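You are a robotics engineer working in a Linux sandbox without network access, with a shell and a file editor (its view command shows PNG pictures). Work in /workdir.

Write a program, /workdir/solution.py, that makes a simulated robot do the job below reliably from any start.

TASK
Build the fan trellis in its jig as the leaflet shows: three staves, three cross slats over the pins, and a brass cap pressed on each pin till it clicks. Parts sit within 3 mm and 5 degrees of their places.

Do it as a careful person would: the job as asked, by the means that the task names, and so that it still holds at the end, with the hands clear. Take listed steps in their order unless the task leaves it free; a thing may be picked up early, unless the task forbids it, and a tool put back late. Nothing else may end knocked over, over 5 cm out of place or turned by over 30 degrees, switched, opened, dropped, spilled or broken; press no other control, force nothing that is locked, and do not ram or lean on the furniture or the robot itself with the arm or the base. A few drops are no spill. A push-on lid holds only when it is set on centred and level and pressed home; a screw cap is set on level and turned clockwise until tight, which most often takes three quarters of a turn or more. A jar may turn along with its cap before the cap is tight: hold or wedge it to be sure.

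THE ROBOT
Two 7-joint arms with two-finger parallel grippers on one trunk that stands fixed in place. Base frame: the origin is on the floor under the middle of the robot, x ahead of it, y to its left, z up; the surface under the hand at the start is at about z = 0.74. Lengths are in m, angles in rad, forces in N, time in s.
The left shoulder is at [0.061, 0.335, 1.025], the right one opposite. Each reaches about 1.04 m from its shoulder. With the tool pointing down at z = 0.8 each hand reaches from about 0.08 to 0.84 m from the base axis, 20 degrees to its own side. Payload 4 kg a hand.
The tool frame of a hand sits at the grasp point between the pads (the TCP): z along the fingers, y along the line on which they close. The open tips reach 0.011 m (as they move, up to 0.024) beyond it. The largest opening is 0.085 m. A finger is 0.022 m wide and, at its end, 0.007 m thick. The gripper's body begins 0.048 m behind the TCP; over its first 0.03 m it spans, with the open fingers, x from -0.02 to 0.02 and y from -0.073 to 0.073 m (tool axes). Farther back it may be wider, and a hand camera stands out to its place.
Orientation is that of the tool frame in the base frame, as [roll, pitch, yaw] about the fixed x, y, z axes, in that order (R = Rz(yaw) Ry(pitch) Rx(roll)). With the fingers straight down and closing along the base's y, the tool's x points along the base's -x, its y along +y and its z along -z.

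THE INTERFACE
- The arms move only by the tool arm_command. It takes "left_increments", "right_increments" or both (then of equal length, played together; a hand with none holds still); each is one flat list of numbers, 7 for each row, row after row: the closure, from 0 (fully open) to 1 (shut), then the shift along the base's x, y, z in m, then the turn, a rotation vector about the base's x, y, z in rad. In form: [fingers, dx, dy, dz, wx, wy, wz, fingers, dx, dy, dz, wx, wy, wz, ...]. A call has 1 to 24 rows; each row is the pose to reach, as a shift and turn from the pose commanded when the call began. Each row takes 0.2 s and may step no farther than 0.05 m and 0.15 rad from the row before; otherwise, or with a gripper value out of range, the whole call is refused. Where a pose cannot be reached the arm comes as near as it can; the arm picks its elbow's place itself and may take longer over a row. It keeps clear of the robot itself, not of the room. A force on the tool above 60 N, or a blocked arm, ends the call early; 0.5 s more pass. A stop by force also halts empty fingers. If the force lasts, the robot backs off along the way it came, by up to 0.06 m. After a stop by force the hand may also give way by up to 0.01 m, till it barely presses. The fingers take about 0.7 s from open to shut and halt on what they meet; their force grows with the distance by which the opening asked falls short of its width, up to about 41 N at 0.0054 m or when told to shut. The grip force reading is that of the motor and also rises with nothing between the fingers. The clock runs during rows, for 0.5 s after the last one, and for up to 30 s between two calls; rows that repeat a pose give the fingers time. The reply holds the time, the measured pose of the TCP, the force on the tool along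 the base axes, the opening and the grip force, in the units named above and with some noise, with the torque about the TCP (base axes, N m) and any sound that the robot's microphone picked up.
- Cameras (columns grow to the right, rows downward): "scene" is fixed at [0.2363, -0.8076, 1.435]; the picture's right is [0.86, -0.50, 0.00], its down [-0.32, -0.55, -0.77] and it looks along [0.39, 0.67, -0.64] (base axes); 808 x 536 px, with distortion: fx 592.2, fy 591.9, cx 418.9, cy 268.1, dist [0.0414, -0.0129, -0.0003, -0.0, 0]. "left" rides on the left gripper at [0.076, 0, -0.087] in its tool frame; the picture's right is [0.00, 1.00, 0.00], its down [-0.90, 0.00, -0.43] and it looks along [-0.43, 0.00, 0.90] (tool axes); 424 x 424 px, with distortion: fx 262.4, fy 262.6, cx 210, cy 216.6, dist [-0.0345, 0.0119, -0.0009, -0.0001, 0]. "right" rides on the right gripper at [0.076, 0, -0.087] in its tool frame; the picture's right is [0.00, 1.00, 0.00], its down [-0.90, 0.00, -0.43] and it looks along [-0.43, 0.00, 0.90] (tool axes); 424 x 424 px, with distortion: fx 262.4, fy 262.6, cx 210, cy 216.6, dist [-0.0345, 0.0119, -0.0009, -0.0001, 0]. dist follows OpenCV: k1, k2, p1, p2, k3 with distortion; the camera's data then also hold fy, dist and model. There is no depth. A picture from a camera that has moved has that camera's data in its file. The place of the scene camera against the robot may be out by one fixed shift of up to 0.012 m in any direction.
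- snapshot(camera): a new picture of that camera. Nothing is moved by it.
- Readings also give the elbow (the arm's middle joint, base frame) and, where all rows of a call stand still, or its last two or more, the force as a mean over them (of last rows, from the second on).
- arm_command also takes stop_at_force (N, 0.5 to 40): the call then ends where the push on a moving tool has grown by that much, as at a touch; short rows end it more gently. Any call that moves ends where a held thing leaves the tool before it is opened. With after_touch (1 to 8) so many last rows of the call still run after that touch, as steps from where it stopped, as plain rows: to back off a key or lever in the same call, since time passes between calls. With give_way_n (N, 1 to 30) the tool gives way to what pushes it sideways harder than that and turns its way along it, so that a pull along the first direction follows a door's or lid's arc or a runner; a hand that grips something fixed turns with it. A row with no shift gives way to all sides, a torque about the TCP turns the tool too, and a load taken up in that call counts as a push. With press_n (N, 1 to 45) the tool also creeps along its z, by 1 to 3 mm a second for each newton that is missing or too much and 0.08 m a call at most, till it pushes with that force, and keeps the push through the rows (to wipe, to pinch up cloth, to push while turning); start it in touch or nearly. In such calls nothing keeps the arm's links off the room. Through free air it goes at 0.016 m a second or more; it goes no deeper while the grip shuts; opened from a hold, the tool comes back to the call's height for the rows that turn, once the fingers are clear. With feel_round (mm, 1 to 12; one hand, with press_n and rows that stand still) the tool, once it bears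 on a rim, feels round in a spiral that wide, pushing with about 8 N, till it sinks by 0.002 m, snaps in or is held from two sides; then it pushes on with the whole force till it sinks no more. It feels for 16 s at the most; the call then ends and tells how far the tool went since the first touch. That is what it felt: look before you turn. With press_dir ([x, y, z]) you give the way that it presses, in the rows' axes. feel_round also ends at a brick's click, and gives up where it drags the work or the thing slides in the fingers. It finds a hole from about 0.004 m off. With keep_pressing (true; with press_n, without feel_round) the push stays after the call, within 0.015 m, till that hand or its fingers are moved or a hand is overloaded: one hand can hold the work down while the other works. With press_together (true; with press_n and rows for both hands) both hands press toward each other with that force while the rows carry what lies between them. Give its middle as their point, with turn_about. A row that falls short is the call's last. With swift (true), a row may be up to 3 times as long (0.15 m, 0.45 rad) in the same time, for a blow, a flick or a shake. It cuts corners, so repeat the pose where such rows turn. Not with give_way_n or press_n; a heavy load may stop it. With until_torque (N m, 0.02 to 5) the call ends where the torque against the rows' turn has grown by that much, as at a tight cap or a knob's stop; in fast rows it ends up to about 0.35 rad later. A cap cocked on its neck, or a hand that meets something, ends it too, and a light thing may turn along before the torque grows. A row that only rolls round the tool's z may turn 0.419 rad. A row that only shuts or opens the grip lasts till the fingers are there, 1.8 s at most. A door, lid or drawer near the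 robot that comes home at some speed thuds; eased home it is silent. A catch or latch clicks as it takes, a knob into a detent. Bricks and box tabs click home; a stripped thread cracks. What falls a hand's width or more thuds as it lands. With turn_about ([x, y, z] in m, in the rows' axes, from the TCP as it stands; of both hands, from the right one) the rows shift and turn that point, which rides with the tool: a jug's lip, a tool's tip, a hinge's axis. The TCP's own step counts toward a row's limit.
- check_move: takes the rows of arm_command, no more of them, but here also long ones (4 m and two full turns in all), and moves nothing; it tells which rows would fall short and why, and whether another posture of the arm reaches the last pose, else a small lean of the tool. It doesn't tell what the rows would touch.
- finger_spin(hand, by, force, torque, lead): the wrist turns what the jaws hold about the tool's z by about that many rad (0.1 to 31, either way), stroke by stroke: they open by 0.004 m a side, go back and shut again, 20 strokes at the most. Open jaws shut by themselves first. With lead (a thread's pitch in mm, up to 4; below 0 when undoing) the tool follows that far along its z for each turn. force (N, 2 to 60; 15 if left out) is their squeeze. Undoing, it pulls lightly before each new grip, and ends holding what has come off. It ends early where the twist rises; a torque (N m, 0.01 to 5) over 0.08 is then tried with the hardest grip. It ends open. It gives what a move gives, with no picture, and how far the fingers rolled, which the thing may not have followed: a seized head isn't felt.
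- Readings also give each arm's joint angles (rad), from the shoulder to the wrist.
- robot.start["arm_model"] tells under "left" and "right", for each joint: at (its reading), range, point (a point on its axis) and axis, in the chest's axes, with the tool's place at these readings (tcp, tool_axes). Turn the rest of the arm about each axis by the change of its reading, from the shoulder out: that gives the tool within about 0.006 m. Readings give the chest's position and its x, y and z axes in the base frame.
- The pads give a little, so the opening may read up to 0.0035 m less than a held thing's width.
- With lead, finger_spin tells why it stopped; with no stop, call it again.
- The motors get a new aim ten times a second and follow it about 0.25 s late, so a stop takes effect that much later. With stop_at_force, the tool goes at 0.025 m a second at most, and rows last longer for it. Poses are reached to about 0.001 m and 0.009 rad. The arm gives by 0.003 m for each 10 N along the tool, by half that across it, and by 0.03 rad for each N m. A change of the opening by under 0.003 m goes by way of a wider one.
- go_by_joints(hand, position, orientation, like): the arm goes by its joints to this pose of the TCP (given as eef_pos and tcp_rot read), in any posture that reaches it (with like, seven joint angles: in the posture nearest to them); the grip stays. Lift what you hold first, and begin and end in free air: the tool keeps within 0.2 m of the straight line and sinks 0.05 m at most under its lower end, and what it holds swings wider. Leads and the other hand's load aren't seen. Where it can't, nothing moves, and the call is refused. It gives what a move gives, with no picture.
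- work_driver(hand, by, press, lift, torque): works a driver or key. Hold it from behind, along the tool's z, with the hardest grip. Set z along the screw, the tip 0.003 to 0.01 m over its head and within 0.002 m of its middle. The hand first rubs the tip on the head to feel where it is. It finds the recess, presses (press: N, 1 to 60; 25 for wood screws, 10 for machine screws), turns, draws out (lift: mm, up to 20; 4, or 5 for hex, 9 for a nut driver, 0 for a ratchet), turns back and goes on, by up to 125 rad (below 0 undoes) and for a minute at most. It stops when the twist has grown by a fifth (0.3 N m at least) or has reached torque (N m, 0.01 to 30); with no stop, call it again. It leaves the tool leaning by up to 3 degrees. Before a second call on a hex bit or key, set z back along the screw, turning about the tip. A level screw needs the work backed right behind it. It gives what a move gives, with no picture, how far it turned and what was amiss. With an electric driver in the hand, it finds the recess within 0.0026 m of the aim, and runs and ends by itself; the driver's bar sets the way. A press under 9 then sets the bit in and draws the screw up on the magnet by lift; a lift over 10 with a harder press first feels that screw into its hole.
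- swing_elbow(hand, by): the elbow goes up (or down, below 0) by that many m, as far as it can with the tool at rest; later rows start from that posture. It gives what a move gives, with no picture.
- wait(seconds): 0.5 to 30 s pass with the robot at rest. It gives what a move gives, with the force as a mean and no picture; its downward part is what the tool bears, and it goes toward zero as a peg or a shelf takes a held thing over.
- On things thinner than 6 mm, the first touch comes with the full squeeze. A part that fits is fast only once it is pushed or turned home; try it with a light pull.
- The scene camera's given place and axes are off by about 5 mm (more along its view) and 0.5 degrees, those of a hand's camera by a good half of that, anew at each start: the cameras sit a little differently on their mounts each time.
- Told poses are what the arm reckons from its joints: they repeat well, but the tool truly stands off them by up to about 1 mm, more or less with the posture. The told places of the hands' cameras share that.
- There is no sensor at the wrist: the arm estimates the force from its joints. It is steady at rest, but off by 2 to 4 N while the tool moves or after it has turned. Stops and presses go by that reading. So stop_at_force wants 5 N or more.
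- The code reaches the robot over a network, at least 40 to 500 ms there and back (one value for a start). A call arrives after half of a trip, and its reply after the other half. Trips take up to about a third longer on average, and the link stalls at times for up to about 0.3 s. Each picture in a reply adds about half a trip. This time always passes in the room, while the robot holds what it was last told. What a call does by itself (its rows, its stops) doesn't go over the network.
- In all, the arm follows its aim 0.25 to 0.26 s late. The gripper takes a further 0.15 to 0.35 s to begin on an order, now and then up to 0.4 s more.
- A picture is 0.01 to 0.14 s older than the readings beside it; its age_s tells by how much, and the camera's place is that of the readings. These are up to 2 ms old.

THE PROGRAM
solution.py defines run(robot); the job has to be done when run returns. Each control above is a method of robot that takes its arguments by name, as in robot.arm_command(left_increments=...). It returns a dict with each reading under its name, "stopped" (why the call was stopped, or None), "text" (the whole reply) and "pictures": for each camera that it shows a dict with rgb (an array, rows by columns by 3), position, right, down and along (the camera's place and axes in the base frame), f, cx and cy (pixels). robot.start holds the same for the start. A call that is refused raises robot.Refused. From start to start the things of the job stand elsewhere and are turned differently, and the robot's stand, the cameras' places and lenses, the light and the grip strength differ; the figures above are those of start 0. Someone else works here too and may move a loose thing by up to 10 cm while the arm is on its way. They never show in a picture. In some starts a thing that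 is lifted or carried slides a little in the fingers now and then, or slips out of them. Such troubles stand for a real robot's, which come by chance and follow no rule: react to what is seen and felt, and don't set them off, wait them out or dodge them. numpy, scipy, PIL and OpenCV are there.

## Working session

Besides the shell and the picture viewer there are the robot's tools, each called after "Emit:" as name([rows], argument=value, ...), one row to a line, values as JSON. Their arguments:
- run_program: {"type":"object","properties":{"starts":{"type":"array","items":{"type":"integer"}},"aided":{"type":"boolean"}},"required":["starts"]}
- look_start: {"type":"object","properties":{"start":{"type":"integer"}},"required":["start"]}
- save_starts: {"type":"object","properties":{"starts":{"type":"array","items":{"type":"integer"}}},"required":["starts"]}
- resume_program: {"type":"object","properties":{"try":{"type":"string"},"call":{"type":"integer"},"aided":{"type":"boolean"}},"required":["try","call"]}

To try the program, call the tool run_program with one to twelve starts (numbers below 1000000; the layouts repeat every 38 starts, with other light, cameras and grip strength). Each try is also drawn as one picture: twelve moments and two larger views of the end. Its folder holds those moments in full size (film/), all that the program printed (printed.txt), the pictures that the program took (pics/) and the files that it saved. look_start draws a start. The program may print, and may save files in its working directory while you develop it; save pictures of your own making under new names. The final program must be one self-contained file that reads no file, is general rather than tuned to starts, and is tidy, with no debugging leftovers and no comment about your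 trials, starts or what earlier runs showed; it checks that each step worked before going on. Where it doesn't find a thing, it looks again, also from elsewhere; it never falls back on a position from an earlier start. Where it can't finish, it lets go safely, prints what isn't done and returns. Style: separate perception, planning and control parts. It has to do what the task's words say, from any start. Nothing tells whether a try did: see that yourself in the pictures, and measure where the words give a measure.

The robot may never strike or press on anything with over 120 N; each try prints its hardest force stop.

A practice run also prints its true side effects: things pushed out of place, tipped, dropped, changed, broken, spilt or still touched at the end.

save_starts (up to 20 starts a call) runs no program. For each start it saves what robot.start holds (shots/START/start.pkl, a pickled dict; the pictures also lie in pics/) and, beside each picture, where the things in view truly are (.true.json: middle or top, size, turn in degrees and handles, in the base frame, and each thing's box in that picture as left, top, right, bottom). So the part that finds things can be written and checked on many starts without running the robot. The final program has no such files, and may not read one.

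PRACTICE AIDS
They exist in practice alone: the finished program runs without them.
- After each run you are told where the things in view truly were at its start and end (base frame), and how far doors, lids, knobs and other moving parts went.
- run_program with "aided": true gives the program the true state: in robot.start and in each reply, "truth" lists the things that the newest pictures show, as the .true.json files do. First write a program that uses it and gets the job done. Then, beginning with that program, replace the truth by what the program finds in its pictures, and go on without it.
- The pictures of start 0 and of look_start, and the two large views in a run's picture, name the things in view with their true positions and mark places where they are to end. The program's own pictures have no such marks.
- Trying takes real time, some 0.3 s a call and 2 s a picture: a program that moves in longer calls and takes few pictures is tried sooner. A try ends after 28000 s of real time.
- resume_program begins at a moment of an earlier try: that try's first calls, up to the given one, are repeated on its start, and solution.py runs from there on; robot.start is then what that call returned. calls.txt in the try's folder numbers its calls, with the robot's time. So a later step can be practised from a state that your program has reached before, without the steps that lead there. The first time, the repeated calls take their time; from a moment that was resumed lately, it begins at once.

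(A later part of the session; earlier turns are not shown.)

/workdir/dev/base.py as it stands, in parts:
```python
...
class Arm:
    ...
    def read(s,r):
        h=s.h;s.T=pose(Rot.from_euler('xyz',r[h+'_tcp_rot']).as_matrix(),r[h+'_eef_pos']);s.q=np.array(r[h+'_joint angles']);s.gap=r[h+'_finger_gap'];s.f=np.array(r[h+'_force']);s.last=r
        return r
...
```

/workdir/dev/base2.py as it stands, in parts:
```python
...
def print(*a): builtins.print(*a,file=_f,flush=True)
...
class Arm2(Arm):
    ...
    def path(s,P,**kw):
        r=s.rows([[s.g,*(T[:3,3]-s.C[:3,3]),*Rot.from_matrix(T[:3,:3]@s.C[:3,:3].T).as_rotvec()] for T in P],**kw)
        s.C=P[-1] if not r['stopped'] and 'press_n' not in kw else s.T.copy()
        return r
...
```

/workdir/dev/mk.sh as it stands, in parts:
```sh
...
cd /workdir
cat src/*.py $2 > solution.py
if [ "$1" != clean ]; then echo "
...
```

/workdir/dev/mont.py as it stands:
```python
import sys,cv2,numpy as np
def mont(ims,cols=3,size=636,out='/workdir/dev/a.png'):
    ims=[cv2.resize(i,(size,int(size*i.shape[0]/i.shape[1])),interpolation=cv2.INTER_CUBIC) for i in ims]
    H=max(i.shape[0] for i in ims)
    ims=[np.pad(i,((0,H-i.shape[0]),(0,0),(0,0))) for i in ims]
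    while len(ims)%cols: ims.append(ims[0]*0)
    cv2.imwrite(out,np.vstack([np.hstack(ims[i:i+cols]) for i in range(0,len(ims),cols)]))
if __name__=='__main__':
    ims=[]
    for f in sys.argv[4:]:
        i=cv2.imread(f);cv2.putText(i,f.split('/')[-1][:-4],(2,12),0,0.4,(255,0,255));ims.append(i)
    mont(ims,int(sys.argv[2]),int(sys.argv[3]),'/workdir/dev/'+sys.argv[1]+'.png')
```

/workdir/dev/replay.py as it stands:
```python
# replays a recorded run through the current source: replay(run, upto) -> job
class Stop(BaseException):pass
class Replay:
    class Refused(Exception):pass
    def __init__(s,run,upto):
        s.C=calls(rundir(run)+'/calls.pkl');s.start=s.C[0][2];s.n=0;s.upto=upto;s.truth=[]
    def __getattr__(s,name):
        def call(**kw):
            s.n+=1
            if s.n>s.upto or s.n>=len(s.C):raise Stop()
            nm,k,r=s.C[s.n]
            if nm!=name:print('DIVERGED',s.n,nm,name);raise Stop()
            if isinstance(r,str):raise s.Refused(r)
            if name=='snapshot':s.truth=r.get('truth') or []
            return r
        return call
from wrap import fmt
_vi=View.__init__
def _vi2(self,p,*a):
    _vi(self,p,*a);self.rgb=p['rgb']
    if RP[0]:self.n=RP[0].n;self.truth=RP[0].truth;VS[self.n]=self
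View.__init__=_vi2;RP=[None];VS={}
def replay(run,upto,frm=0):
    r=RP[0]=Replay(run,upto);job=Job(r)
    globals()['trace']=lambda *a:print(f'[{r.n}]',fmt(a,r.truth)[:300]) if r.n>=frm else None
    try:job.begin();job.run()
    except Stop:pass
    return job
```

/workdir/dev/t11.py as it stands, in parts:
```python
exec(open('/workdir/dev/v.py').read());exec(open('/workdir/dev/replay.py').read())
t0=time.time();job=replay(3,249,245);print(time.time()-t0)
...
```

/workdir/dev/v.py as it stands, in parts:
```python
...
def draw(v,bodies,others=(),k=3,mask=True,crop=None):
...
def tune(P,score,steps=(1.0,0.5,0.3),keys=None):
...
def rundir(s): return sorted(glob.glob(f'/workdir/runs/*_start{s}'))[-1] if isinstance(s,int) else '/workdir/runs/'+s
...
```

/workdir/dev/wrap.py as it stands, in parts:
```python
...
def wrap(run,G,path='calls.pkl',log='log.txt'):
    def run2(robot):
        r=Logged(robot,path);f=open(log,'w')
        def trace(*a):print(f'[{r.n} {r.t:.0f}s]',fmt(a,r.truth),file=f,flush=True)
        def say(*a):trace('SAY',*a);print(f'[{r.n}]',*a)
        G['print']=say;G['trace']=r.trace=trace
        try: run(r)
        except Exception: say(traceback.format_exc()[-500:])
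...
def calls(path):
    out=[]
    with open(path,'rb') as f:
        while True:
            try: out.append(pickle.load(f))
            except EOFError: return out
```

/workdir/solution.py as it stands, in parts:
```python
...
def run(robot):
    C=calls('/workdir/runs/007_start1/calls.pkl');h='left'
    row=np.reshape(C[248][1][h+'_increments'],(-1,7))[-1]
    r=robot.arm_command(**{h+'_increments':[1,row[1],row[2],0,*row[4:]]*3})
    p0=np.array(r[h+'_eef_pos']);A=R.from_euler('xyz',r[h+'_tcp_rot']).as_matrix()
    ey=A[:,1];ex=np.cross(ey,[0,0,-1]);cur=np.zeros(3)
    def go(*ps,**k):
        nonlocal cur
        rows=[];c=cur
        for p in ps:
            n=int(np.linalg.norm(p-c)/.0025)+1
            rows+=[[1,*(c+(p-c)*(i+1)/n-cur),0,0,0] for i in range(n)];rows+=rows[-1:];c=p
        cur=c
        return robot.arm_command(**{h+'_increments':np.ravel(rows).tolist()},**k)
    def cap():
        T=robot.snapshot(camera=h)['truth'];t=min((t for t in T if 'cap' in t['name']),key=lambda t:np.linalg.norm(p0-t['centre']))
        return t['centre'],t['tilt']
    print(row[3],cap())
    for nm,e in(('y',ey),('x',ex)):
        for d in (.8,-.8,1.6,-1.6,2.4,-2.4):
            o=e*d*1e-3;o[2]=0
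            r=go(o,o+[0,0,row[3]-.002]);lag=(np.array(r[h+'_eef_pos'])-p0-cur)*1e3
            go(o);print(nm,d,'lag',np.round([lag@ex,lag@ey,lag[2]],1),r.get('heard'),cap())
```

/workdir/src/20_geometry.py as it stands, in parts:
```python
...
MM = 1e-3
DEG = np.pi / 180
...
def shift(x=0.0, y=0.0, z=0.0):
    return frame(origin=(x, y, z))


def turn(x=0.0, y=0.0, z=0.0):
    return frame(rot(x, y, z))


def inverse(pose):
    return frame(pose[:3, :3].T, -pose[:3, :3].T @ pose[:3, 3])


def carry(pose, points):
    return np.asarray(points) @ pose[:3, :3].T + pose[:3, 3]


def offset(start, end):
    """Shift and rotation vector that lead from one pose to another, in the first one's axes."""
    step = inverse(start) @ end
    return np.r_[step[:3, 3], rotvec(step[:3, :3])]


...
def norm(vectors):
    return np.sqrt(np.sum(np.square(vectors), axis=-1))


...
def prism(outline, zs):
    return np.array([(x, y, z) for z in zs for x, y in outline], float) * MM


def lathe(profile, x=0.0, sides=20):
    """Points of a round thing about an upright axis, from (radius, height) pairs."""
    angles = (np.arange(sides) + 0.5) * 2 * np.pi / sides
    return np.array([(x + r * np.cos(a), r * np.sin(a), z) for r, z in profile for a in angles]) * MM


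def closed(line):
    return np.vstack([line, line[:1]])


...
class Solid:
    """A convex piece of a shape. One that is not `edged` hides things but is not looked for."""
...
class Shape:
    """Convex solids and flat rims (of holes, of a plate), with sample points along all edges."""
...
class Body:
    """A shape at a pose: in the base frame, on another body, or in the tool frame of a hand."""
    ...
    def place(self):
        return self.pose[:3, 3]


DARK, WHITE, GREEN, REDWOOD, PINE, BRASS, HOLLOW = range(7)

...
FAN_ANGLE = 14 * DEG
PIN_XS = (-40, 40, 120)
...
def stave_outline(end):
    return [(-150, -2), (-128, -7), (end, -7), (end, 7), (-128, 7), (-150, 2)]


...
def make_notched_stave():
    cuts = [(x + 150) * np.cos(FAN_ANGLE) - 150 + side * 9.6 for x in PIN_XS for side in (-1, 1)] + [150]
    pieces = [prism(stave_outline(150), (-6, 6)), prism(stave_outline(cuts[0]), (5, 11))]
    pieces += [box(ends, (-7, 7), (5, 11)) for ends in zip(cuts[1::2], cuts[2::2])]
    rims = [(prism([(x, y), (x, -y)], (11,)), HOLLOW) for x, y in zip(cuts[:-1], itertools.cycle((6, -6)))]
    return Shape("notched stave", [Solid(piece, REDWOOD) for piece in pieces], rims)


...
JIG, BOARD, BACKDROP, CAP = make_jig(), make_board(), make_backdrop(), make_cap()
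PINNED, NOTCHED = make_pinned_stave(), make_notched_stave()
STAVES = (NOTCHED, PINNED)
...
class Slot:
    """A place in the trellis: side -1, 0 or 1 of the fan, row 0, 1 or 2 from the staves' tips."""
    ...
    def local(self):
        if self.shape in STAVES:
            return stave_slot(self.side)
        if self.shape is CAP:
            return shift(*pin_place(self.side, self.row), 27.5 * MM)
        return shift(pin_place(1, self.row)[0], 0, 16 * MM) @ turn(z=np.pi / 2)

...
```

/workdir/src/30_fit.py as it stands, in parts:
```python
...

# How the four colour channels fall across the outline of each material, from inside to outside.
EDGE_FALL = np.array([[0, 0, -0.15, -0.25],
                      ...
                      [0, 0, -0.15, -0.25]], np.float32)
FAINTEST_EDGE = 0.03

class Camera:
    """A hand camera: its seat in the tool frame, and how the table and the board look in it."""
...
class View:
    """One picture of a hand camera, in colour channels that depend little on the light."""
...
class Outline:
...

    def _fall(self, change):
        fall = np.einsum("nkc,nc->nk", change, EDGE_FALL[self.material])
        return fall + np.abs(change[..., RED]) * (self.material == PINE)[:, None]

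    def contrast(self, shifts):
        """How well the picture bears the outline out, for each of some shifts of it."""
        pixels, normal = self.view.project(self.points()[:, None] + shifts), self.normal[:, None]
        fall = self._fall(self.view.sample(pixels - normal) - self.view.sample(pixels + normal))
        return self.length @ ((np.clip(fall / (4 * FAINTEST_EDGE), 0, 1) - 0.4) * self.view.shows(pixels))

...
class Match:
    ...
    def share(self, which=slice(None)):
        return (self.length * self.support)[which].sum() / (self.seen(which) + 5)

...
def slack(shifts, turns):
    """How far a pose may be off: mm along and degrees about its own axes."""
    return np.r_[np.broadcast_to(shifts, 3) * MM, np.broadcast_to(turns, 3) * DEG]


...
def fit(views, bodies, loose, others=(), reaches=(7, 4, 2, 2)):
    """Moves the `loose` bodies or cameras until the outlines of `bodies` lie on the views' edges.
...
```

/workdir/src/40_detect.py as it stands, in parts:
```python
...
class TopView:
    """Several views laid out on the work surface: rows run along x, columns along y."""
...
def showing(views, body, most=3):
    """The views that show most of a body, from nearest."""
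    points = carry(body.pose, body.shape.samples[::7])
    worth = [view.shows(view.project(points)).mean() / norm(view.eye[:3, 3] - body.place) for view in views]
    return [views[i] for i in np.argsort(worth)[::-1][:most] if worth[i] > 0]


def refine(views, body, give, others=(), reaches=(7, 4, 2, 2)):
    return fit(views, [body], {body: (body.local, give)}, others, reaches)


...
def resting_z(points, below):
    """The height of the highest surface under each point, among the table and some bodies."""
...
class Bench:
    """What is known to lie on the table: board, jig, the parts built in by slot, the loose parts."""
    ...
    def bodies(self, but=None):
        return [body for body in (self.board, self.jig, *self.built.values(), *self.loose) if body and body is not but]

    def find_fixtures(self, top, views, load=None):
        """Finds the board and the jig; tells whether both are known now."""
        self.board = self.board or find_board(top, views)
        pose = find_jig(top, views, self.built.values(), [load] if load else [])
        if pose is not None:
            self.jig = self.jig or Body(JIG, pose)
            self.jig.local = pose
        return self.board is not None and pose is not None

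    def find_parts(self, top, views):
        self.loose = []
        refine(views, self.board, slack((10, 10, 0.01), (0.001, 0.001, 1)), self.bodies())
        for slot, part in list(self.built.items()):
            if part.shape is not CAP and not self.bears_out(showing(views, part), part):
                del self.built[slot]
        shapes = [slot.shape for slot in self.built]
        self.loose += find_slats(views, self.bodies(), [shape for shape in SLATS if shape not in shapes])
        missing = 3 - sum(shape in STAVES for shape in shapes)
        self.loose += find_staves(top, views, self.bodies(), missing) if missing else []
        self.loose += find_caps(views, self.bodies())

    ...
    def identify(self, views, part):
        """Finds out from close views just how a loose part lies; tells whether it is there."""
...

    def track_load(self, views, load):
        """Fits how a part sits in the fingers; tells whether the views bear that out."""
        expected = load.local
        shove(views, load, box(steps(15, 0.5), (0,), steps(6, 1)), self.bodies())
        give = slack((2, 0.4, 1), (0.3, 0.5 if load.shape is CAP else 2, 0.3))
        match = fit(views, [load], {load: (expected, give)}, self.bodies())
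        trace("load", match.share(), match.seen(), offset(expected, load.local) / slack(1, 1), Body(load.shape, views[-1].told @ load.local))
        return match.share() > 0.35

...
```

Emit:
resume_program(try="007_start1", call=247, aided=true)

```text
start 1: the program ran to its end; ended at 557 s after 38 calls; force stops 0; side effects: tr cap10 is still touched; picture: runs/008_start1/film.png
truly, at the start (base frame, m): white trellis jig middle [0.632, 0.058, 0.759], turned -84.0 degrees; pinned stave middle [0.648, 0.455, 0.764], turned -1.0 degrees; pinned stave middle [0.66, 0.385, 0.764], turned 0.0 degrees; notched stave middle [0.66, 0.325, 0.757], turned 0.0 degrees; short cross slat middle [0.703, -0.19, 0.761], turned -90.0 degrees; medium cross slat middle [0.703, -0.245, 0.761], turned -90.0 degrees; long cross slat middle [0.703, -0.3, 0.761], turned -90.0 degrees; brass dome cap middle [0.571, -0.393, 0.747], turned -98.0 degrees; brass dome cap middle [0.345, -0.105, 0.747], turned 43.0 degrees; brass dome cap middle [0.451, -0.151, 0.747], turned -146.0 degrees; brass dome cap middle [0.551, -0.346, 0.756], turned -63.0 degrees; brass dome cap middle [0.749, -0.367, 0.756], turned 110.0 degrees; brass dome cap middle [0.698, -0.151, 0.756], turned 151.0 degrees; trellis kit board middle [0.66, 0.04, 0.748], turned -90.0 degrees
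truly, at the end (base frame, m): white trellis jig middle [0.632, 0.058, 0.759], turned -84.0 degrees; pinned stave middle [0.577, 0.055, 0.776], turned -98.0 degrees; pinned stave middle [0.687, 0.068, 0.785], turned -70.0 degrees; notched stave middle [0.633, 0.057, 0.769], turned -84.0 degrees; short cross slat middle [0.628, 0.1, 0.781], turned -83.0 degrees; medium cross slat middle [0.636, 0.024, 0.783], turned -84.0 degrees; long cross slat middle [0.644, -0.054, 0.785], turned -83.0 degrees; brass dome cap middle [0.571, -0.393, 0.747], turned -98.0 degrees; brass dome cap middle [0.345, -0.105, 0.747], turned 43.0 degrees; brass dome cap middle [0.702, 0.03, 0.806], turned -110.0 degrees; brass dome cap middle [0.551, -0.346, 0.756], turned -63.0 degrees; brass dome cap middle [0.749, -0.367, 0.756], turned 110.0 degrees; brass dome cap middle [0.673, 0.106, 0.795], turned 157.0 degrees; trellis kit board middle [0.66, 0.04, 0.748], turned -90.0 degrees; trellis leaflet middle [0.94, -0.167, 0.873], turned -91.0 degrees
-0.011694496268789822 ([0.703, 0.029, 0.807], 1)
y 0.8 lag [-0.2 -0.5 -0.7] None ([0.703, 0.028, 0.806], 1)
y -0.8 lag [0.  0.4 2.6] None ([0.705, 0.029, 0.806], 1)
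y 1.6 lag [-0.6 -0.7 -1.6] None ([0.703, 0.027, 0.807], 1)
y -1.6 lag [ 0.5 -1.3  1.2] None ([0.704, 0.03, 0.806], 1)
y 2.4 lag [-0.4 -1.3 -1.3] None ([0.702, 0.027, 0.806], 1)
y -2.4 lag [ 0.7 -0.5  5.4] None ([0.705, 0.031, 0.806], 1)
x 0.8 lag [-0.  -0.1  2.5] None ([0.704, 0.028, 0.806], 5)
x -0.8 lag [ 0.3  0.  -0.7] None ([0.703, 0.029, 0.806], 5)
x 1.6 lag [ 1.4 -0.6  2.7] None ([0.705, 0.028, 0.807], 18)
x -1.6 lag [ 1.  -1.   5.4] None ([0.702, 0.03, 0.807], 18)
x 2.4 lag [ 0.3 -0.3  2.8] None ([0.705, 0.027, 0.807], 18)
x -2.4 lag [ 1.4 -0.7  5.3] None ([0.702, 0.03, 0.806], 18)
```

```bash
cd /workdir; python - <<'E'
s=open('solution.py').read()
s=s[:s.index("    for nm,e in")].replace("def go(*ps,**k)","def go(*ps,f=1,**k)").replace("rows+=[[1,*(c+","rows+=[[f,*(c+")
s+='''    Z=np.array([0,0,1e-3]);c0=(ey*.8-ex*.8)*1e-3
    for d in (0,1,-1,1.5,-1.5,2,-2,2.5,-2.5,3,-3):
        o=c0+ex*d*1e-3
        r=go(o,o-9.7*Z);lag=(np.array(r[h+'_eef_pos'])-p0-cur)*1e3
        go(cur,f=.72);go(cur,f=.72);c=cap();print(d,np.round([lag@ex,lag@ey,lag[2]],1),c)
        if c[1]>10:break
        go(c0-15*Z,f=.72);go(cur);go(cur);go(c0)
'''
open('solution.py','w').write(s)
E
```

```text
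(no output)
```

Emit:
resume_program(try="007_start1", call=247, aided=true)

```text
start 1: the program ran to its end; ended at 625 s after 90 calls; force stops 0; side effects: tr stave1 is still touched; picture: runs/009_start1/film.png
truly, at the start (base frame, m): white trellis jig middle [0.632, 0.058, 0.759], turned -84.0 degrees; pinned stave middle [0.648, 0.455, 0.764], turned -1.0 degrees; pinned stave middle [0.66, 0.385, 0.764], turned 0.0 degrees; notched stave middle [0.66, 0.325, 0.757], turned 0.0 degrees; short cross slat middle [0.703, -0.19, 0.761], turned -90.0 degrees; medium cross slat middle [0.703, -0.245, 0.761], turned -90.0 degrees; long cross slat middle [0.703, -0.3, 0.761], turned -90.0 degrees; brass dome cap middle [0.571, -0.393, 0.747], turned -98.0 degrees; brass dome cap middle [0.345, -0.105, 0.747], turned 43.0 degrees; brass dome cap middle [0.451, -0.151, 0.747], turned -146.0 degrees; brass dome cap middle [0.551, -0.346, 0.756], turned -63.0 degrees; brass dome cap middle [0.749, -0.367, 0.756], turned 110.0 degrees; brass dome cap middle [0.698, -0.151, 0.756], turned 151.0 degrees; trellis kit board middle [0.66, 0.04, 0.748], turned -90.0 degrees
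truly, at the end (base frame, m): white trellis jig middle [0.632, 0.058, 0.759], turned -84.0 degrees; pinned stave middle [0.576, 0.055, 0.776], turned -98.0 degrees; pinned stave middle [0.688, 0.068, 0.788], turned -70.0 degrees; notched stave middle [0.633, 0.057, 0.769], turned -84.0 degrees; short cross slat middle [0.629, 0.1, 0.787], turned -83.0 degrees; medium cross slat middle [0.636, 0.023, 0.784], turned -84.0 degrees; long cross slat middle [0.644, -0.054, 0.786], turned -84.0 degrees; brass dome cap middle [0.571, -0.393, 0.747], turned -98.0 degrees; brass dome cap middle [0.345, -0.105, 0.747], turned 43.0 degrees; brass dome cap middle [0.769, 0.041, 0.756], turned -52.0 degrees; brass dome cap middle [0.551, -0.346, 0.756], turned -63.0 degrees; brass dome cap middle [0.749, -0.367, 0.756], turned 110.0 degrees; brass dome cap middle [0.674, 0.106, 0.799], turned 157.0 degrees; trellis kit board middle [0.66, 0.04, 0.748], turned -90.0 degrees; trellis leaflet middle [0.94, -0.167, 0.873], turned -91.0 degrees
-0.011694496268789822 ([0.703, 0.029, 0.807], 1)
0 [ 0.1 -0.4 -0.2] ([0.702, 0.029, 0.79], 0)
1 [ 0.2 -0.3 -0. ] ([0.702, 0.029, 0.79], 0)
-1 [ 0.5 -0.2  0.6] ([0.702, 0.029, 0.79], 0)
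1.5 [ 0.2 -0.5  0.7] ([0.703, 0.029, 0.79], 0)
-1.5 [0.6 0.  1.2] ([0.702, 0.029, 0.79], 0)
2 [ 0.8 -0.6  3.3] ([0.675, 0.104, 0.789], 0)
-2 [ 0.9 -1.3 -1.6] ([0.674, 0.104, 0.789], 0)
2.5 [ 0.6 -0.4 -4.4] ([0.676, 0.104, 0.791], 3)
-2.5 [ 1.6 -0.4 -5.1] ([0.674, 0.104, 0.789], 0)
3 [ 0.1 -0.4 -4.4] ([0.676, 0.104, 0.791], 3)
-3 [ 1.6 -0.6 -5. ] ([0.673, 0.106, 0.793], 1)
```

```bash
cd /workdir; cat > dev/t12.py <<'E'
exec(open('/workdir/dev/v.py').read());exec(open('/workdir/dev/replay.py').read())
rec=[];_id=Bench.identify
def idf(self,views,part):
    ok=_id(self,views,part)
    if part.shape is CAP:rec.append((views,Body(CAP,part.pose),self.bodies(part)))
    return ok
Bench.identify=idf
job=replay(1,460,999)
ims=[]
for views,cap,oth in [rec[i] for i in (0,1,6,9)]:
    for v in views:ims+=[draw(v,[cap],oth,k=8,mask=False,crop=(cap.place,44))]
mont(ims,6,260)
E
python dev/t12.py | cut -c1-250
```

```text
Traceback (most recent call last):
  File "/workdir/dev/t12.py", line 8, in <module>
    job=replay(1,460,999)
  File "<string>", line 24, in replay
  File "<string>", line 6, in __init__
  File "/workdir/dev/wrap.py", line 42, in calls
    with open(path,'rb') as f:
         ~~~~^^^^^^^^^^^
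FileNotFoundError: [Errno 2] No such file or directory: '/workdir/runs/009_start1/calls.pkl'
```

View /workdir/dev/a.png

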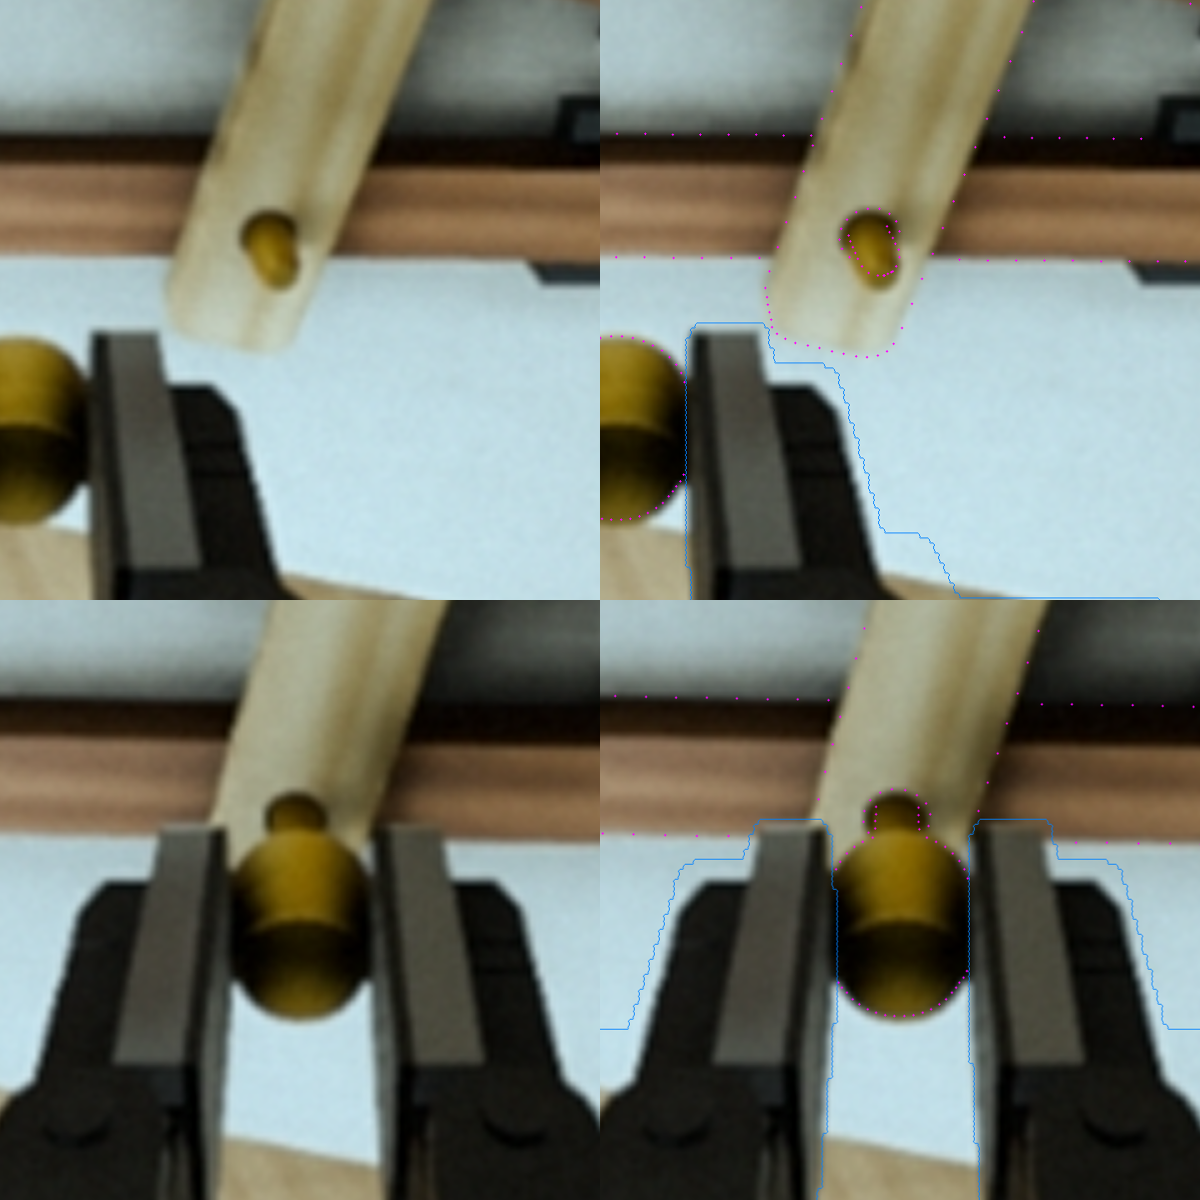

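```bash
cd /workdir; cat >> dev/wrap.py <<'E'
def hook(G,r,path='eps.pkl'):
    """records the arguments of the bench's perception calls"""
    f=open(path,'wb');V=G['View'];vi=V.__init__
    def init(s,*a):vi(s,*a);s.n=r.n
    V.__init__=init
    def pk(x,B):
        if isinstance(x,V):return ('view',x.n,x.camera.hand,x.camera.local,x.camera.references,x.told,x.gap)
        if isinstance(x,G['Body']):return ('body',x.shape.name,x.pose,x.hand,B.loose.index(x) if x in B.loose else None)
        if isinstance(x,G['Slot']):return ('slot',x.shape.name,x.side,x.row)
        if isinstance(x,list):return [pk(y,B) for y in x]
        return None if isinstance(x,G['TopView']) else x
    def w(name,fn):
        def g(B,*a,**k):
            st=dict(board=B.board and B.board.local,jig=B.jig and B.jig.local,built=[(pk(s,B),b.local) for s,b in B.built.items()],loose=[(b.shape.name,b.pose) for b in B.loose])
            pickle.dump((name,r.n,st,pk(list(a),B)),f);f.flush();return fn(B,*a,**k)
        return g
    for name in ('identify','confirm','track','track_load','find_parts','find_fixtures','find_pin','find_near'):
        if hasattr(G['Bench'],name):setattr(G['Bench'],name,w(name,getattr(G['Bench'],name)))
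E
sed -i "s/G\['print'\]=say;/hook(G,r);G['print']=say;/" dev/wrap.py
cat >> dev/v.py <<'E'
from wrap import fmt
SH={s.name:s for s in (CAP,JIG,BOARD,*STAVES,*SLATS)}
def runs(pat):return [os.path.basename(os.path.dirname(p)) for q in pat.split() for p in sorted(glob.glob(f'/workdir/runs/{q}/eps.pkl'))]
def episodes(run,names,sel=lambda n,a:True):
    """yields (call number, make) ; make() gives a fresh (bench, args, truth)"""
    C=calls(rundir(run)+'/calls.pkl')
    for name,n,st,args in calls(rundir(run)+'/eps.pkl'):
        if name not in names.split() or not sel(n,args):continue
        def make(st=st,args=args):
            B=Bench();cams={};T=[]
            if st['board'] is not None:B.board=Body(BOARD,st['board'])
            if st['jig'] is not None:B.jig=Body(JIG,st['jig'])
            B.built={Slot(SH[s[1]],s[2],s[3]):Body(SH[s[1]],l,B.jig) for s,l in st['built']};B.loose=[Body(SH[s],p) for s,p in st['loose']]
            def up(x):
                if isinstance(x,list):return [up(y) for y in x]
                if not isinstance(x,tuple):return x
                if x[0]=='slot':return Slot(SH[x[1]],x[2],x[3])
                if x[0]=='body':return B.loose[x[4]] if x[4] is not None else Body(SH[x[1]],x[2],hand=x[3])
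                c=cams.setdefault(x[2],Camera(x[2]));c.local,c.references=x[3],x[4];r=C[x[1]][2]
                v=View(r['pictures'][x[2]],c,x[6]);v.told=v.local=x[5];v.n=x[1];v.rgb=r['pictures'][x[2]]['rgb'];v.truth=r.get('truth') or []
                T[:]=v.truth+[t for t in T if t not in v.truth];return v
            return B,up(args),T
        yield n,make
E
cat > dev/t13.py <<'E'
exec(open('/workdir/dev/v.py').read());exec(open('/workdir/dev/replay.py').read())
import wrap
class N:n=property(lambda s:RP[0].n)
wrap.hook(globals(),N(),rundir(sys.argv[1])+'/eps.pkl');replay(sys.argv[1],9999,9999)
E
(python dev/t13.py 007_start0; python dev/t13.py 007_start1) | tail -3 & (python dev/t13.py 007_start2; python dev/t13.py 007_start3) | tail -3; wait
cat > dev/t12.py <<'E'
exec(open('/workdir/dev/v.py').read())
ims=[]
E=list(episodes('007_start1','identify',lambda n,a:a[1][1]=='cap'))
for n,make in [E[i] for i in (0,1,6,9)]:
    B,(views,cap),T=make();B.identify(views,cap)
    for v in views:ims+=[draw(v,[cap],B.bodies(),k=8,mask=False,crop=(cap.place,44))]
mont(ims,6,240)
E
python dev/t12.py && echo ok
```

```text
left cap of the medium slat: the cap has been moved
right cap of the short slat: the left arm was stopped: stopped in row 16 (left hand): the held thing left the tool; the commanded pose is now the measured one
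right cap of the long slat: the right arm was stopped: stopped in row 19 (right hand): the held thing left the tool; the commanded pose is now the measured one
left cap of the short slat: the part does not sit right in the fingers
left cap of the short slat: the part does not sit right in the fingers
left cap of the short slat: the part does not sit right in the fingers
ok
```

View /workdir/dev/a.png

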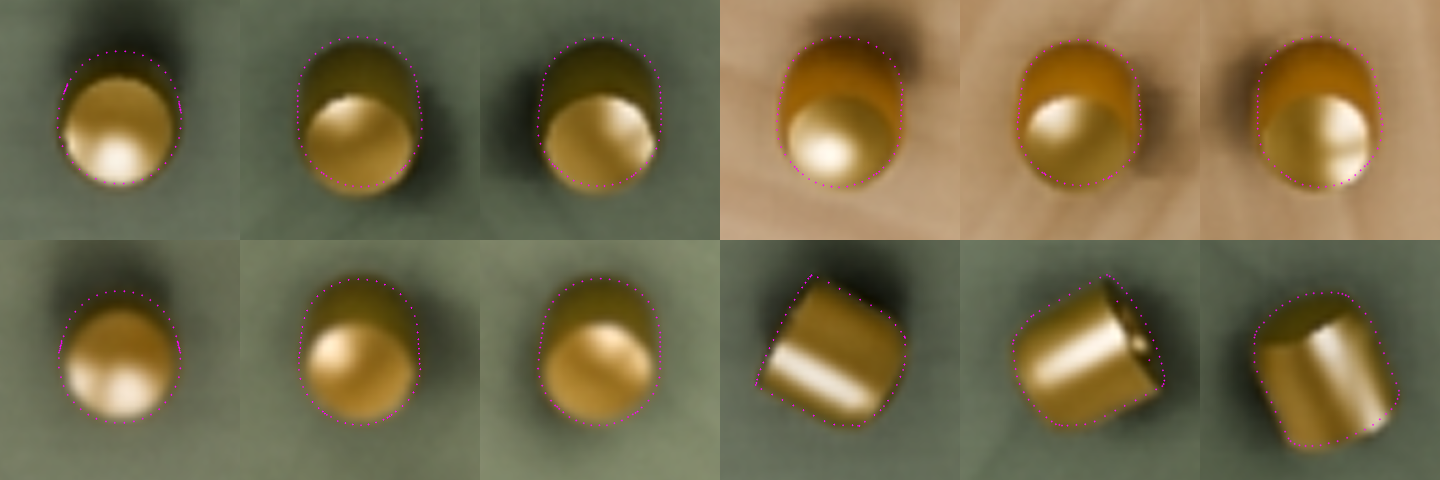

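```bash
cd /workdir; python - <<'E'
import re
p='src/30_fit.py';s=open(p).read()
a=s.index("# How the four colour");b=s.index("FAINTEST_EDGE =")
s=s[:a]+'''# How the four colour channels fall across the outline of each material, from inside to outside,
# and how much a change in either direction counts besides.
EDGE_FALL = np.array([[0, 0, -0.15, -0.25, 0, 0, 0, 0],
                      [0, -0.5, 0, 0.3, 0, 0, 0, 0],
                      [-1.6, 0, 0, 0, 0, 0, 0, 0],
                      [1.6, 0, 0, 0, 0, 0, 0, 0],
                      [0, 0.7, 0.3, 0, 1, 0, 0, 0],
                      [0, 0.4, 0.18, 0, 0, 0, 0, 0],
                      [0, 0, -0.15, -0.25, 0, 0, 0, 0],
                      [0, 0, 0, 0, 0, 0, 0.6, 0]], np.float32)
'''+s[b:]
a=s.index("    def _fall(");b=s.index("    def contrast(")
s=s[:a]+'''    def _fall(self, change):
        return np.einsum("nkc,nc->nk", np.dstack([change, np.abs(change)]), EDGE_FALL[self.material])

'''+s[b:]
open(p,'w').write(s)
p='src/20_geometry.py';s=open(p).read()
s=s.replace("BRASS, HOLLOW = range(7)","BRASS, HOLLOW, CREASE = range(8)")
open(p,'w').write(s)
E
cat > dev/t14.py <<'E'
exec(open('/workdir/dev/v.py').read())
D=[];H=[]
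for r in ('007_start1','007_start3'):
    for n,make in episodes(r,'identify',lambda n,a:a[1][1]=='cap'):
        B,(views,cap),T=make();B.identify(views,cap);t=min((t for t in T if 'cap' in t['name']),key=lambda t:norm(cap.place-t['centre']))
        if t['tilt'] in (0,90) and cap.place[2]<.77:D.append((views,cap.pose,B.bodies(cap),t))
    for n,make in episodes(r,'track_load',lambda n,a:a[1][1]=='cap'):
        B,(views,cap),T=make();p=(views[0].told@cap.local)[:3,3];t=min((t for t in T if 'cap' in t['name']),key=lambda t:norm(p-t['centre']))
        H.append((views,cap,B.bodies(),t))
print(len(D),len(H))
def ev(P,show=False):
    r,h=P['r'],P['h'];prof=[(r,-7.5),(r,h),(r*.7,h+(P['t']-h)*.55),(r*.35,h+(P['t']-h)*.9),(.5,P['t'])]
    S=Shape('cap',[Solid(lathe(prof),BRASS)],[(closed(lathe([(4,-7.5)])),HOLLOW)],1.5*MM)
    EDGE_FALL[BRASS]=[0,P['g']/10,P['l']/20,P['e']/20,0,P['ag']/20,P['al']/20,P['ae']/20]
    E=[];F=[]
    for views,pose,oth,t in D[::1 if show else 2]:
        c=Body(S,pose);m=refine(views,c,slack(3,(4,4,.01)),oth,(3,2,2));E.append([*(c.place-t['centre'])[:2]*1e3,(c.place[2]-resting_z(c.place[None],oth)[0])*1e3-7.4,m.share()])
    for views,cap,oth,t in H[::1 if show else 2]:
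        c=Body(S,cap.local,hand=cap.hand);m=fit(views,[c],{c:(cap.local,slack((2,.4,1),.3))},oth,(3,2,2));F.append([*(c.local[:3,3]-carry(inverse(views[0].told),t['centre']))*1e3,m.share()])
    E=np.array(E);F=np.array(F)
    if show:print(P,'\n',E.mean(0),E.std(0),E[:,3].min(),'| hand',F.mean(0),F.std(0),F[:,3].min())
    return E[:,3].mean()+.5*F[:,3].mean()-.03*np.sqrt((E[:,2]**2).mean())
P=dict(r=7.4,h=4.5,t=7.5,g=4,l=3.6,e=0,ag=0,al=0,ae=0);ev(P,1)
for u in (dict(l=0),dict(l=0,al=1),dict(l=0,ae=3),dict(l=0,g=3,ag=2,ae=3),dict(l=0,g=2.5,ag=3,al=1,ae=3),dict(l=0,g=3,ag=2,ae=5)):ev({**P,**u},1)
E
time python dev/t14.py
```

```text
25 37
{'r': 7.4, 'h': 4.5, 't': 7.5, 'g': 4, 'l': 3.6, 'e': 0, 'ag': 0, 'al': 0, 'ae': 0} 
 [0.01 0.69 0.92 0.77] [0.49 0.37 0.7  0.06] 0.6789473494238616 | hand [-0.46 -0.48  0.67  0.46] [0.84 0.44 1.37 0.12] 0.2111356450743339
{'r': 7.4, 'h': 4.5, 't': 7.5, 'g': 4, 'l': 0, 'e': 0, 'ag': 0, 'al': 0, 'ae': 0} 
 [-0.04  0.71  0.92  0.72] [0.56 0.36 0.74 0.04] 0.6220245946187182 | hand [-0.35 -0.46  0.81  0.57] [0.76 0.39 1.22 0.14] 0.2788267553879443
{'r': 7.4, 'h': 4.5, 't': 7.5, 'g': 4, 'l': 0, 'e': 0, 'ag': 0, 'al': 1, 'ae': 0} 
 [-0.06  0.71  0.88  0.74] [0.54 0.36 0.69 0.04] 0.6403774200244299 | hand [-0.34 -0.44  0.82  0.6 ] [0.72 0.38 1.21 0.13] 0.2855181107683189
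{'r': 7.4, 'h': 4.5, 't': 7.5, 'g': 4, 'l': 0, 'e': 0, 'ag': 0, 'al': 0, 'ae': 3} 
 [-0.05  0.69  0.79  0.78] [0.52 0.37 0.58 0.05] 0.6725082610436132 | hand [-0.32 -0.44  0.79  0.64] [0.7  0.36 1.21 0.13] 0.3061465626691357
{'r': 7.4, 'h': 4.5, 't': 7.5, 'g': 3, 'l': 0, 'e': 0, 'ag': 2, 'al': 0, 'ae': 3} 
 [-0.01  0.67  0.75  0.79] [0.53 0.37 0.57 0.04] 0.7109782297948851 | hand [-0.31 -0.44  0.8   0.64] [0.69 0.36 1.2  0.13] 0.3009298182499584
{'r': 7.4, 'h': 4.5, 't': 7.5, 'g': 2.5, 'l': 0, 'e': 0, 'ag': 3, 'al': 1, 'ae': 3} 
 [0.03 0.66 0.68 0.81] [0.51 0.38 0.55 0.05] 0.7370017601776205 | hand [-0.29 -0.43  0.78  0.66] [0.67 0.36 1.19 0.13] 0.3044858477748866
{'r': 7.4, 'h': 4.5, 't': 7.5, 'g': 3, 'l': 0, 'e': 0, 'ag': 2, 'al': 0, 'ae': 5} 
 [0.03 0.65 0.65 0.82] [0.5  0.39 0.54 0.05] 0.7423763704303658 | hand [-0.31 -0.44  0.77  0.68] [0.65 0.36 1.19 0.13] 0.32258923698451986
real	0m21.811s
user	0m21.229s
sys	0m0.594s
```

```bash
cd /workdir; sed -i '$d' dev/t14.py; cat >> dev/t14.py <<'E'
P.update(l=0,g=3.5,ag=1,ae=4);tune(P,ev,(.4,.25),['r','h','t']);ev(P,1)
ims=[]
for views,cap,oth,t in H[::2][:18]:ims.append(draw(views[0],[],oth,k=5,mask=False,crop=((views[0].told@cap.local)[:3,3],60)));cv2.putText(ims[-1],f"{views[0].n} {t['tilt']}",(0,25),0,1,(0,0,255),2)
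mont(ims,6,200)
E
time python dev/t14.py
```

```text
25 37
{'r': 7.4, 'h': 4.5, 't': 7.5, 'g': 4, 'l': 3.6, 'e': 0, 'ag': 0, 'al': 0, 'ae': 0} 
 [0.01 0.69 0.92 0.77] [0.49 0.37 0.7  0.06] 0.6789473494238616 | hand [-0.46 -0.48  0.67  0.46] [0.84 0.44 1.37 0.12] 0.2111356450743339
0.4 1.113610680677623 {'r': 6.96, 'h': 4.46, 't': 7.7, 'g': 3.5, 'l': 0, 'e': 0, 'ag': 1, 'al': 0, 'ae': 4}
0.25 1.1148533135426533 {'r': 6.91, 'h': 4.51, 't': 7.33, 'g': 3.5, 'l': 0, 'e': 0, 'ag': 1, 'al': 0, 'ae': 4}
{'r': 6.91, 'h': 4.51, 't': 7.33, 'g': 3.5, 'l': 0, 'e': 0, 'ag': 1, 'al': 0, 'ae': 4} 
 [0.01 0.66 0.72 0.8 ] [0.48 0.38 0.58 0.05] 0.7316108166925048 | hand [-0.13 -0.43  0.49  0.71] [0.74 0.3  1.28 0.09] 0.5000574469167018
real	0m27.879s
user	0m27.270s
sys	0m0.552s
```

View /workdir/dev/a.png

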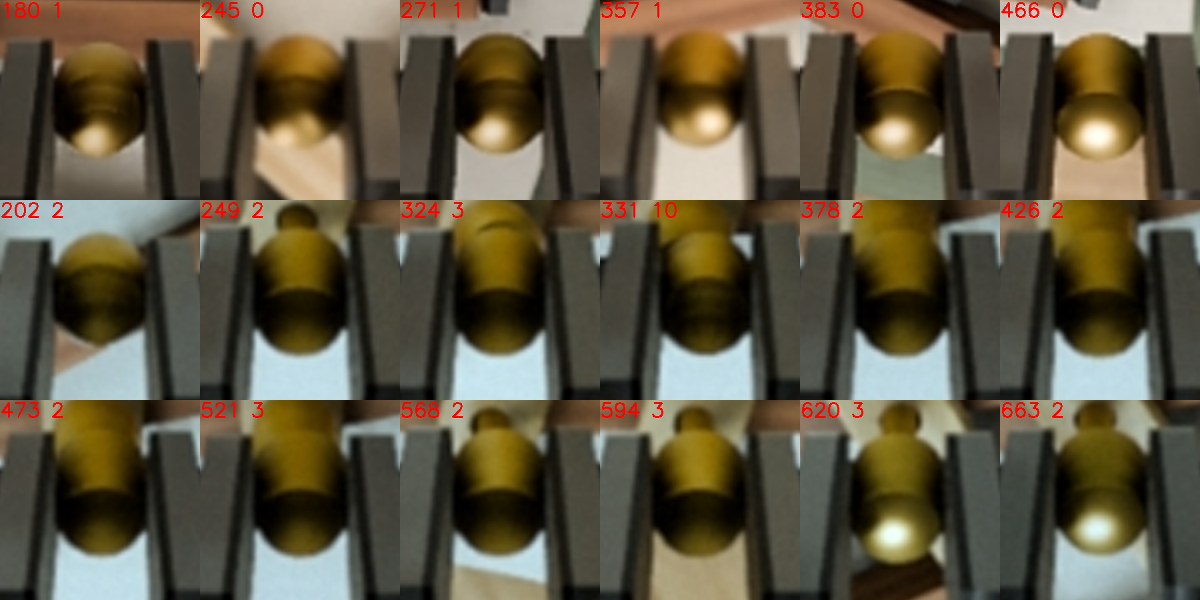

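```bash
cd /workdir; sed -i 's/\[0, 0.4, 0.18, 0, 0, 0, 0, 0\]/[0, 0.35, 0, 0, 0, 0.05, 0, 0.2]/' src/30_fit.py
sed -i 's/profile = \[(7.4, -7.5).*/profile = [(7.1, -7.5), (7.1, 4.5), (5, 6.2), (2.5, 7.2), (0.5, 7.5)]/' src/20_geometry.py
cat > dev/t15.py <<'E'
exec(open('/workdir/dev/v.py').read())
D=[]
for r in runs('007*'):
    for n,make in episodes(r,'identify',lambda n,a:'stave' in a[1][1] and n<150):
        B,(views,p),T=make();t=min((t for t in T if 'stave' in t['name']),key=lambda t:norm(p.place-t['centre']))
        if t['tilt']>2:continue
        sh=SH[t['name']];pose=shift(*t['centre'])@shift(z=-.009 if sh is PINNED else -.0025)@turn(z=t['yaw']*DEG)
        D.append((views,sh,pose,B.bodies(p),r,n))
print(len(D))
def shape(sh,P):
    def bar(ol,z0,z1):
        ol=np.array(ol,float);ol[:,1]*=P['w']/7;c=max(P['c'],.01);inn=ol-np.sign(ol-ol.mean(0))*(0,c)
        return np.vstack([prism(ol,(z0+c,z1-c)),prism(inn,(z0,z1))])
    if sh is PINNED:
        return Shape('pinned stave',[Solid(bar(stave_outline(150),P['b'],6),REDWOOD)]+[Solid(lathe([(P['pr'],6),(P['pr'],P['pt']-2.4),(1.4,P['pt'])],x,12),BRASS) for x in PIN_XS])
    cuts = [(x + 150) * np.cos(FAN_ANGLE) - 150 + side * P['n'] for x in PIN_XS for side in (-1, 1)] + [150]
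    pieces = [bar(stave_outline(150),P['b'],6), bar(stave_outline(cuts[0]),3,11)]+[bar([(x,y) for x in e for y in(-7,7)],3,11) for e in zip(cuts[1::2], cuts[2::2])]
    return Shape('notched stave',[Solid(p,REDWOOD) for p in pieces],[(prism([(x,6),(x,-6)],(11,)),CREASE) for x in cuts[:-1]])
def ev(P,show=0):
    S={sh:shape(sh,P) for sh in STAVES};E=[]
    EDGE_FALL[REDWOOD]=[1.6,P['g']/10,0,0,0,0,P['al']/10,P['ae']/10]
    for views,sh,pose,oth,r,n in D:
        b=Body(S[sh],pose);m=refine(views,b,slack((6,4,2),(1.5,1.5,2)),oth,(5,3,2));E.append([*offset(pose,b.pose)[:4]/slack(1,1)[:4],m.share(),m.share(m.material!=REDWOOD)])
        if show>1:print(r,n,sh.name,np.array(E[-1]))
    E=np.array(E)
    if show:print(P,'\n',E.mean(0),E.std(0),E.min(0)[4:])
    return E[:,4].mean()+.2*E[:,5].mean()
P=dict(w=7,c=0,b=-6,pr=2.6,pt=24,n=9.6,g=0,al=0,ae=0);ev(P,1)
for u in (dict(c=1),dict(c=1,al=1),dict(c=1,ae=2),dict(c=1,g=4)):ev({**P,**u},1)
P['c']=1;tune(P,ev,(.4,),['c','w','b','pr','pt','n']);ev(P,2)
E
time python dev/t15.py
```

```text
24
{'w': 7, 'c': 0, 'b': -6, 'pr': 2.6, 'pt': 24, 'n': 9.6, 'g': 0, 'al': 0, 'ae': 0} 
 [-0.13  0.04  0.59 -0.4   0.85  0.72] [0.47 0.49 0.65 1.38 0.07 0.11] [0.67 0.5 ]
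{'w': 7, 'c': 1, 'b': -6, 'pr': 2.6, 'pt': 24, 'n': 9.6, 'g': 0, 'al': 0, 'ae': 0} 
 [-0.14  0.04  0.57 -0.49  0.85  0.72] [0.47 0.48 0.63 1.06 0.07 0.11] [0.63 0.49]
{'w': 7, 'c': 1, 'b': -6, 'pr': 2.6, 'pt': 24, 'n': 9.6, 'g': 0, 'al': 1, 'ae': 0} 
 [-0.15  0.04  0.54 -0.46  0.85  0.72] [0.47 0.46 0.59 1.   0.07 0.11] [0.63 0.49]
{'w': 7, 'c': 1, 'b': -6, 'pr': 2.6, 'pt': 24, 'n': 9.6, 'g': 0, 'al': 0, 'ae': 2} 
 [-0.15  0.03  0.55 -0.47  0.86  0.72] [0.47 0.45 0.6  0.86 0.06 0.11] [0.67 0.51]
{'w': 7, 'c': 1, 'b': -6, 'pr': 2.6, 'pt': 24, 'n': 9.6, 'g': 4, 'al': 0, 'ae': 0} 
 [-0.14  0.04  0.6  -0.47  0.84  0.72] [0.48 0.49 0.65 1.14 0.09 0.11] [0.57 0.5 ]
0.4 0.9981959647043103 {'w': 7.47, 'c': 0.86, 'b': -5.03, 'pr': 2.56, 'pt': 23.9, 'n': 9.79, 'g': 0, 'al': 0, 'ae': 0}
007_start0 47 notched stave [-0.54 -0.26  0.59  0.49  0.9   0.85]
007_start0 66 notched stave [-1.09 -0.37  0.73 -1.69  0.84  0.73]
007_start0 70 pinned stave [-0.13  0.07 -0.05  0.39  0.9   0.65]
007_start0 108 pinned stave [-0.43 -0.73 -0.39 -0.73  0.89  0.56]
007_start0 124 pinned stave [-0.44  0.17  1.14 -0.27  0.79  0.55]
007_start0 128 pinned stave [-0.47 -0.1   0.97 -0.41  0.9   0.8 ]
007_start0 144 pinned stave [-0.77  0.81  0.96 -0.31  0.85  0.68]
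007_start1 48 notched stave [-0.01  0.65  0.41  0.88  0.92  0.85]
007_start1 64 notched stave [0.06 0.17 1.12 0.84 0.83 0.67]
007_start1 68 pinned stave [0.04 0.34 1.02 0.09 0.93 0.83]
007_start1 84 pinned stave [-0.72  0.68  1.16 -0.05  0.79  0.5 ]
007_start1 88 pinned stave [ 0.38 -0.36  0.61 -1.14  0.83  0.75]
007_start1 104 pinned stave [-0.81  0.3   1.53 -0.7   0.83  0.69]
007_start2 46 notched stave [0.41 0.17 0.29 0.44 0.91 0.91]
007_start2 65 notched stave [ 0.7  -0.62  0.72 -0.92  0.81  0.76]
007_start2 79 notched stave [-0.19  0.82  0.62 -2.94  0.64  0.69]
007_start2 112 pinned stave [ 0.86 -0.3  -0.87 -0.91  0.9   0.64]
007_start3 45 notched stave [-0.25 -0.58  0.83 -0.85  0.93  0.91]
007_start3 58 notched stave [ 0.34  0.22 -0.03 -0.51  0.76  0.76]
007_start3 75 notched stave [ 0.27 -0.21  0.03 -0.54  0.81  0.76]
007_start3 79 pinned stave [-0.08 -0.58  0.98 -0.79  0.95  0.86]
007_start3 97 pinned stave [-0.21  0.58  1.44  0.22  0.83  0.58]
007_start3 101 pinned stave [-0.46 -0.4   0.71 -0.54  0.91  0.88]
007_start3 119 pinned stave [-0.08  0.7   0.59 -1.93  0.82  0.68]
{'w': 7.47, 'c': 0.86, 'b': -5.03, 'pr': 2.56, 'pt': 23.9, 'n': 9.79, 'g': 0, 'al': 0, 'ae': 0} 
 [-0.15  0.05  0.63 -0.49  0.85  0.73] [0.47 0.48 0.56 0.87 0.07 0.11] [0.64 0.5 ]
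real	0m14.127s
user	0m13.864s
sys	0m0.212s
```

```bash
cd /workdir; python - <<'E'
p='src/20_geometry.py';s=open(p).read()
s=s.replace("""    rims = [(prism([(x, y), (x, -y)], (11,)), HOLLOW) for x, y in zip(cuts[:-1], itertools.cycle((6, -6)))]""","""    rims = [(prism([(x, 6), (x, -6)], (11,)), CREASE) for x in cuts[:-1]]""").replace("side * 9.6","side * 9.7")
open(p,'w').write(s)
E
sed -i 's/\[1.6, 0, 0, 0, 0, 0, 0, 0\]/[1.6, 0, 0, 0, 0, 0, 0, 0.2]/' src/30_fit.py
cat > dev/t16.py <<'E'
exec(open('/workdir/dev/v.py').read())
ims=[]
for r,N,pl in (('007_start2',106,(.333,.36,.748)),('007_start0',228,(.395,-.219,.744))):
    n,make=next(episodes(r,'find_parts',lambda n,a:n>=N));B,(top,views),T=make();top=TopView(views)
    ims.append((np.dstack([top.white,top.green*.5+top.known*.2,top.redwood])*255).astype(np.uint8)[::-1,::-1])
    for v in showing(views,Body(CAP,shift(*pl)),2):ims.append(draw(v,[],k=1))
mont(ims,3,460)
E
python dev/t16.py
```

```text
(no output)
```

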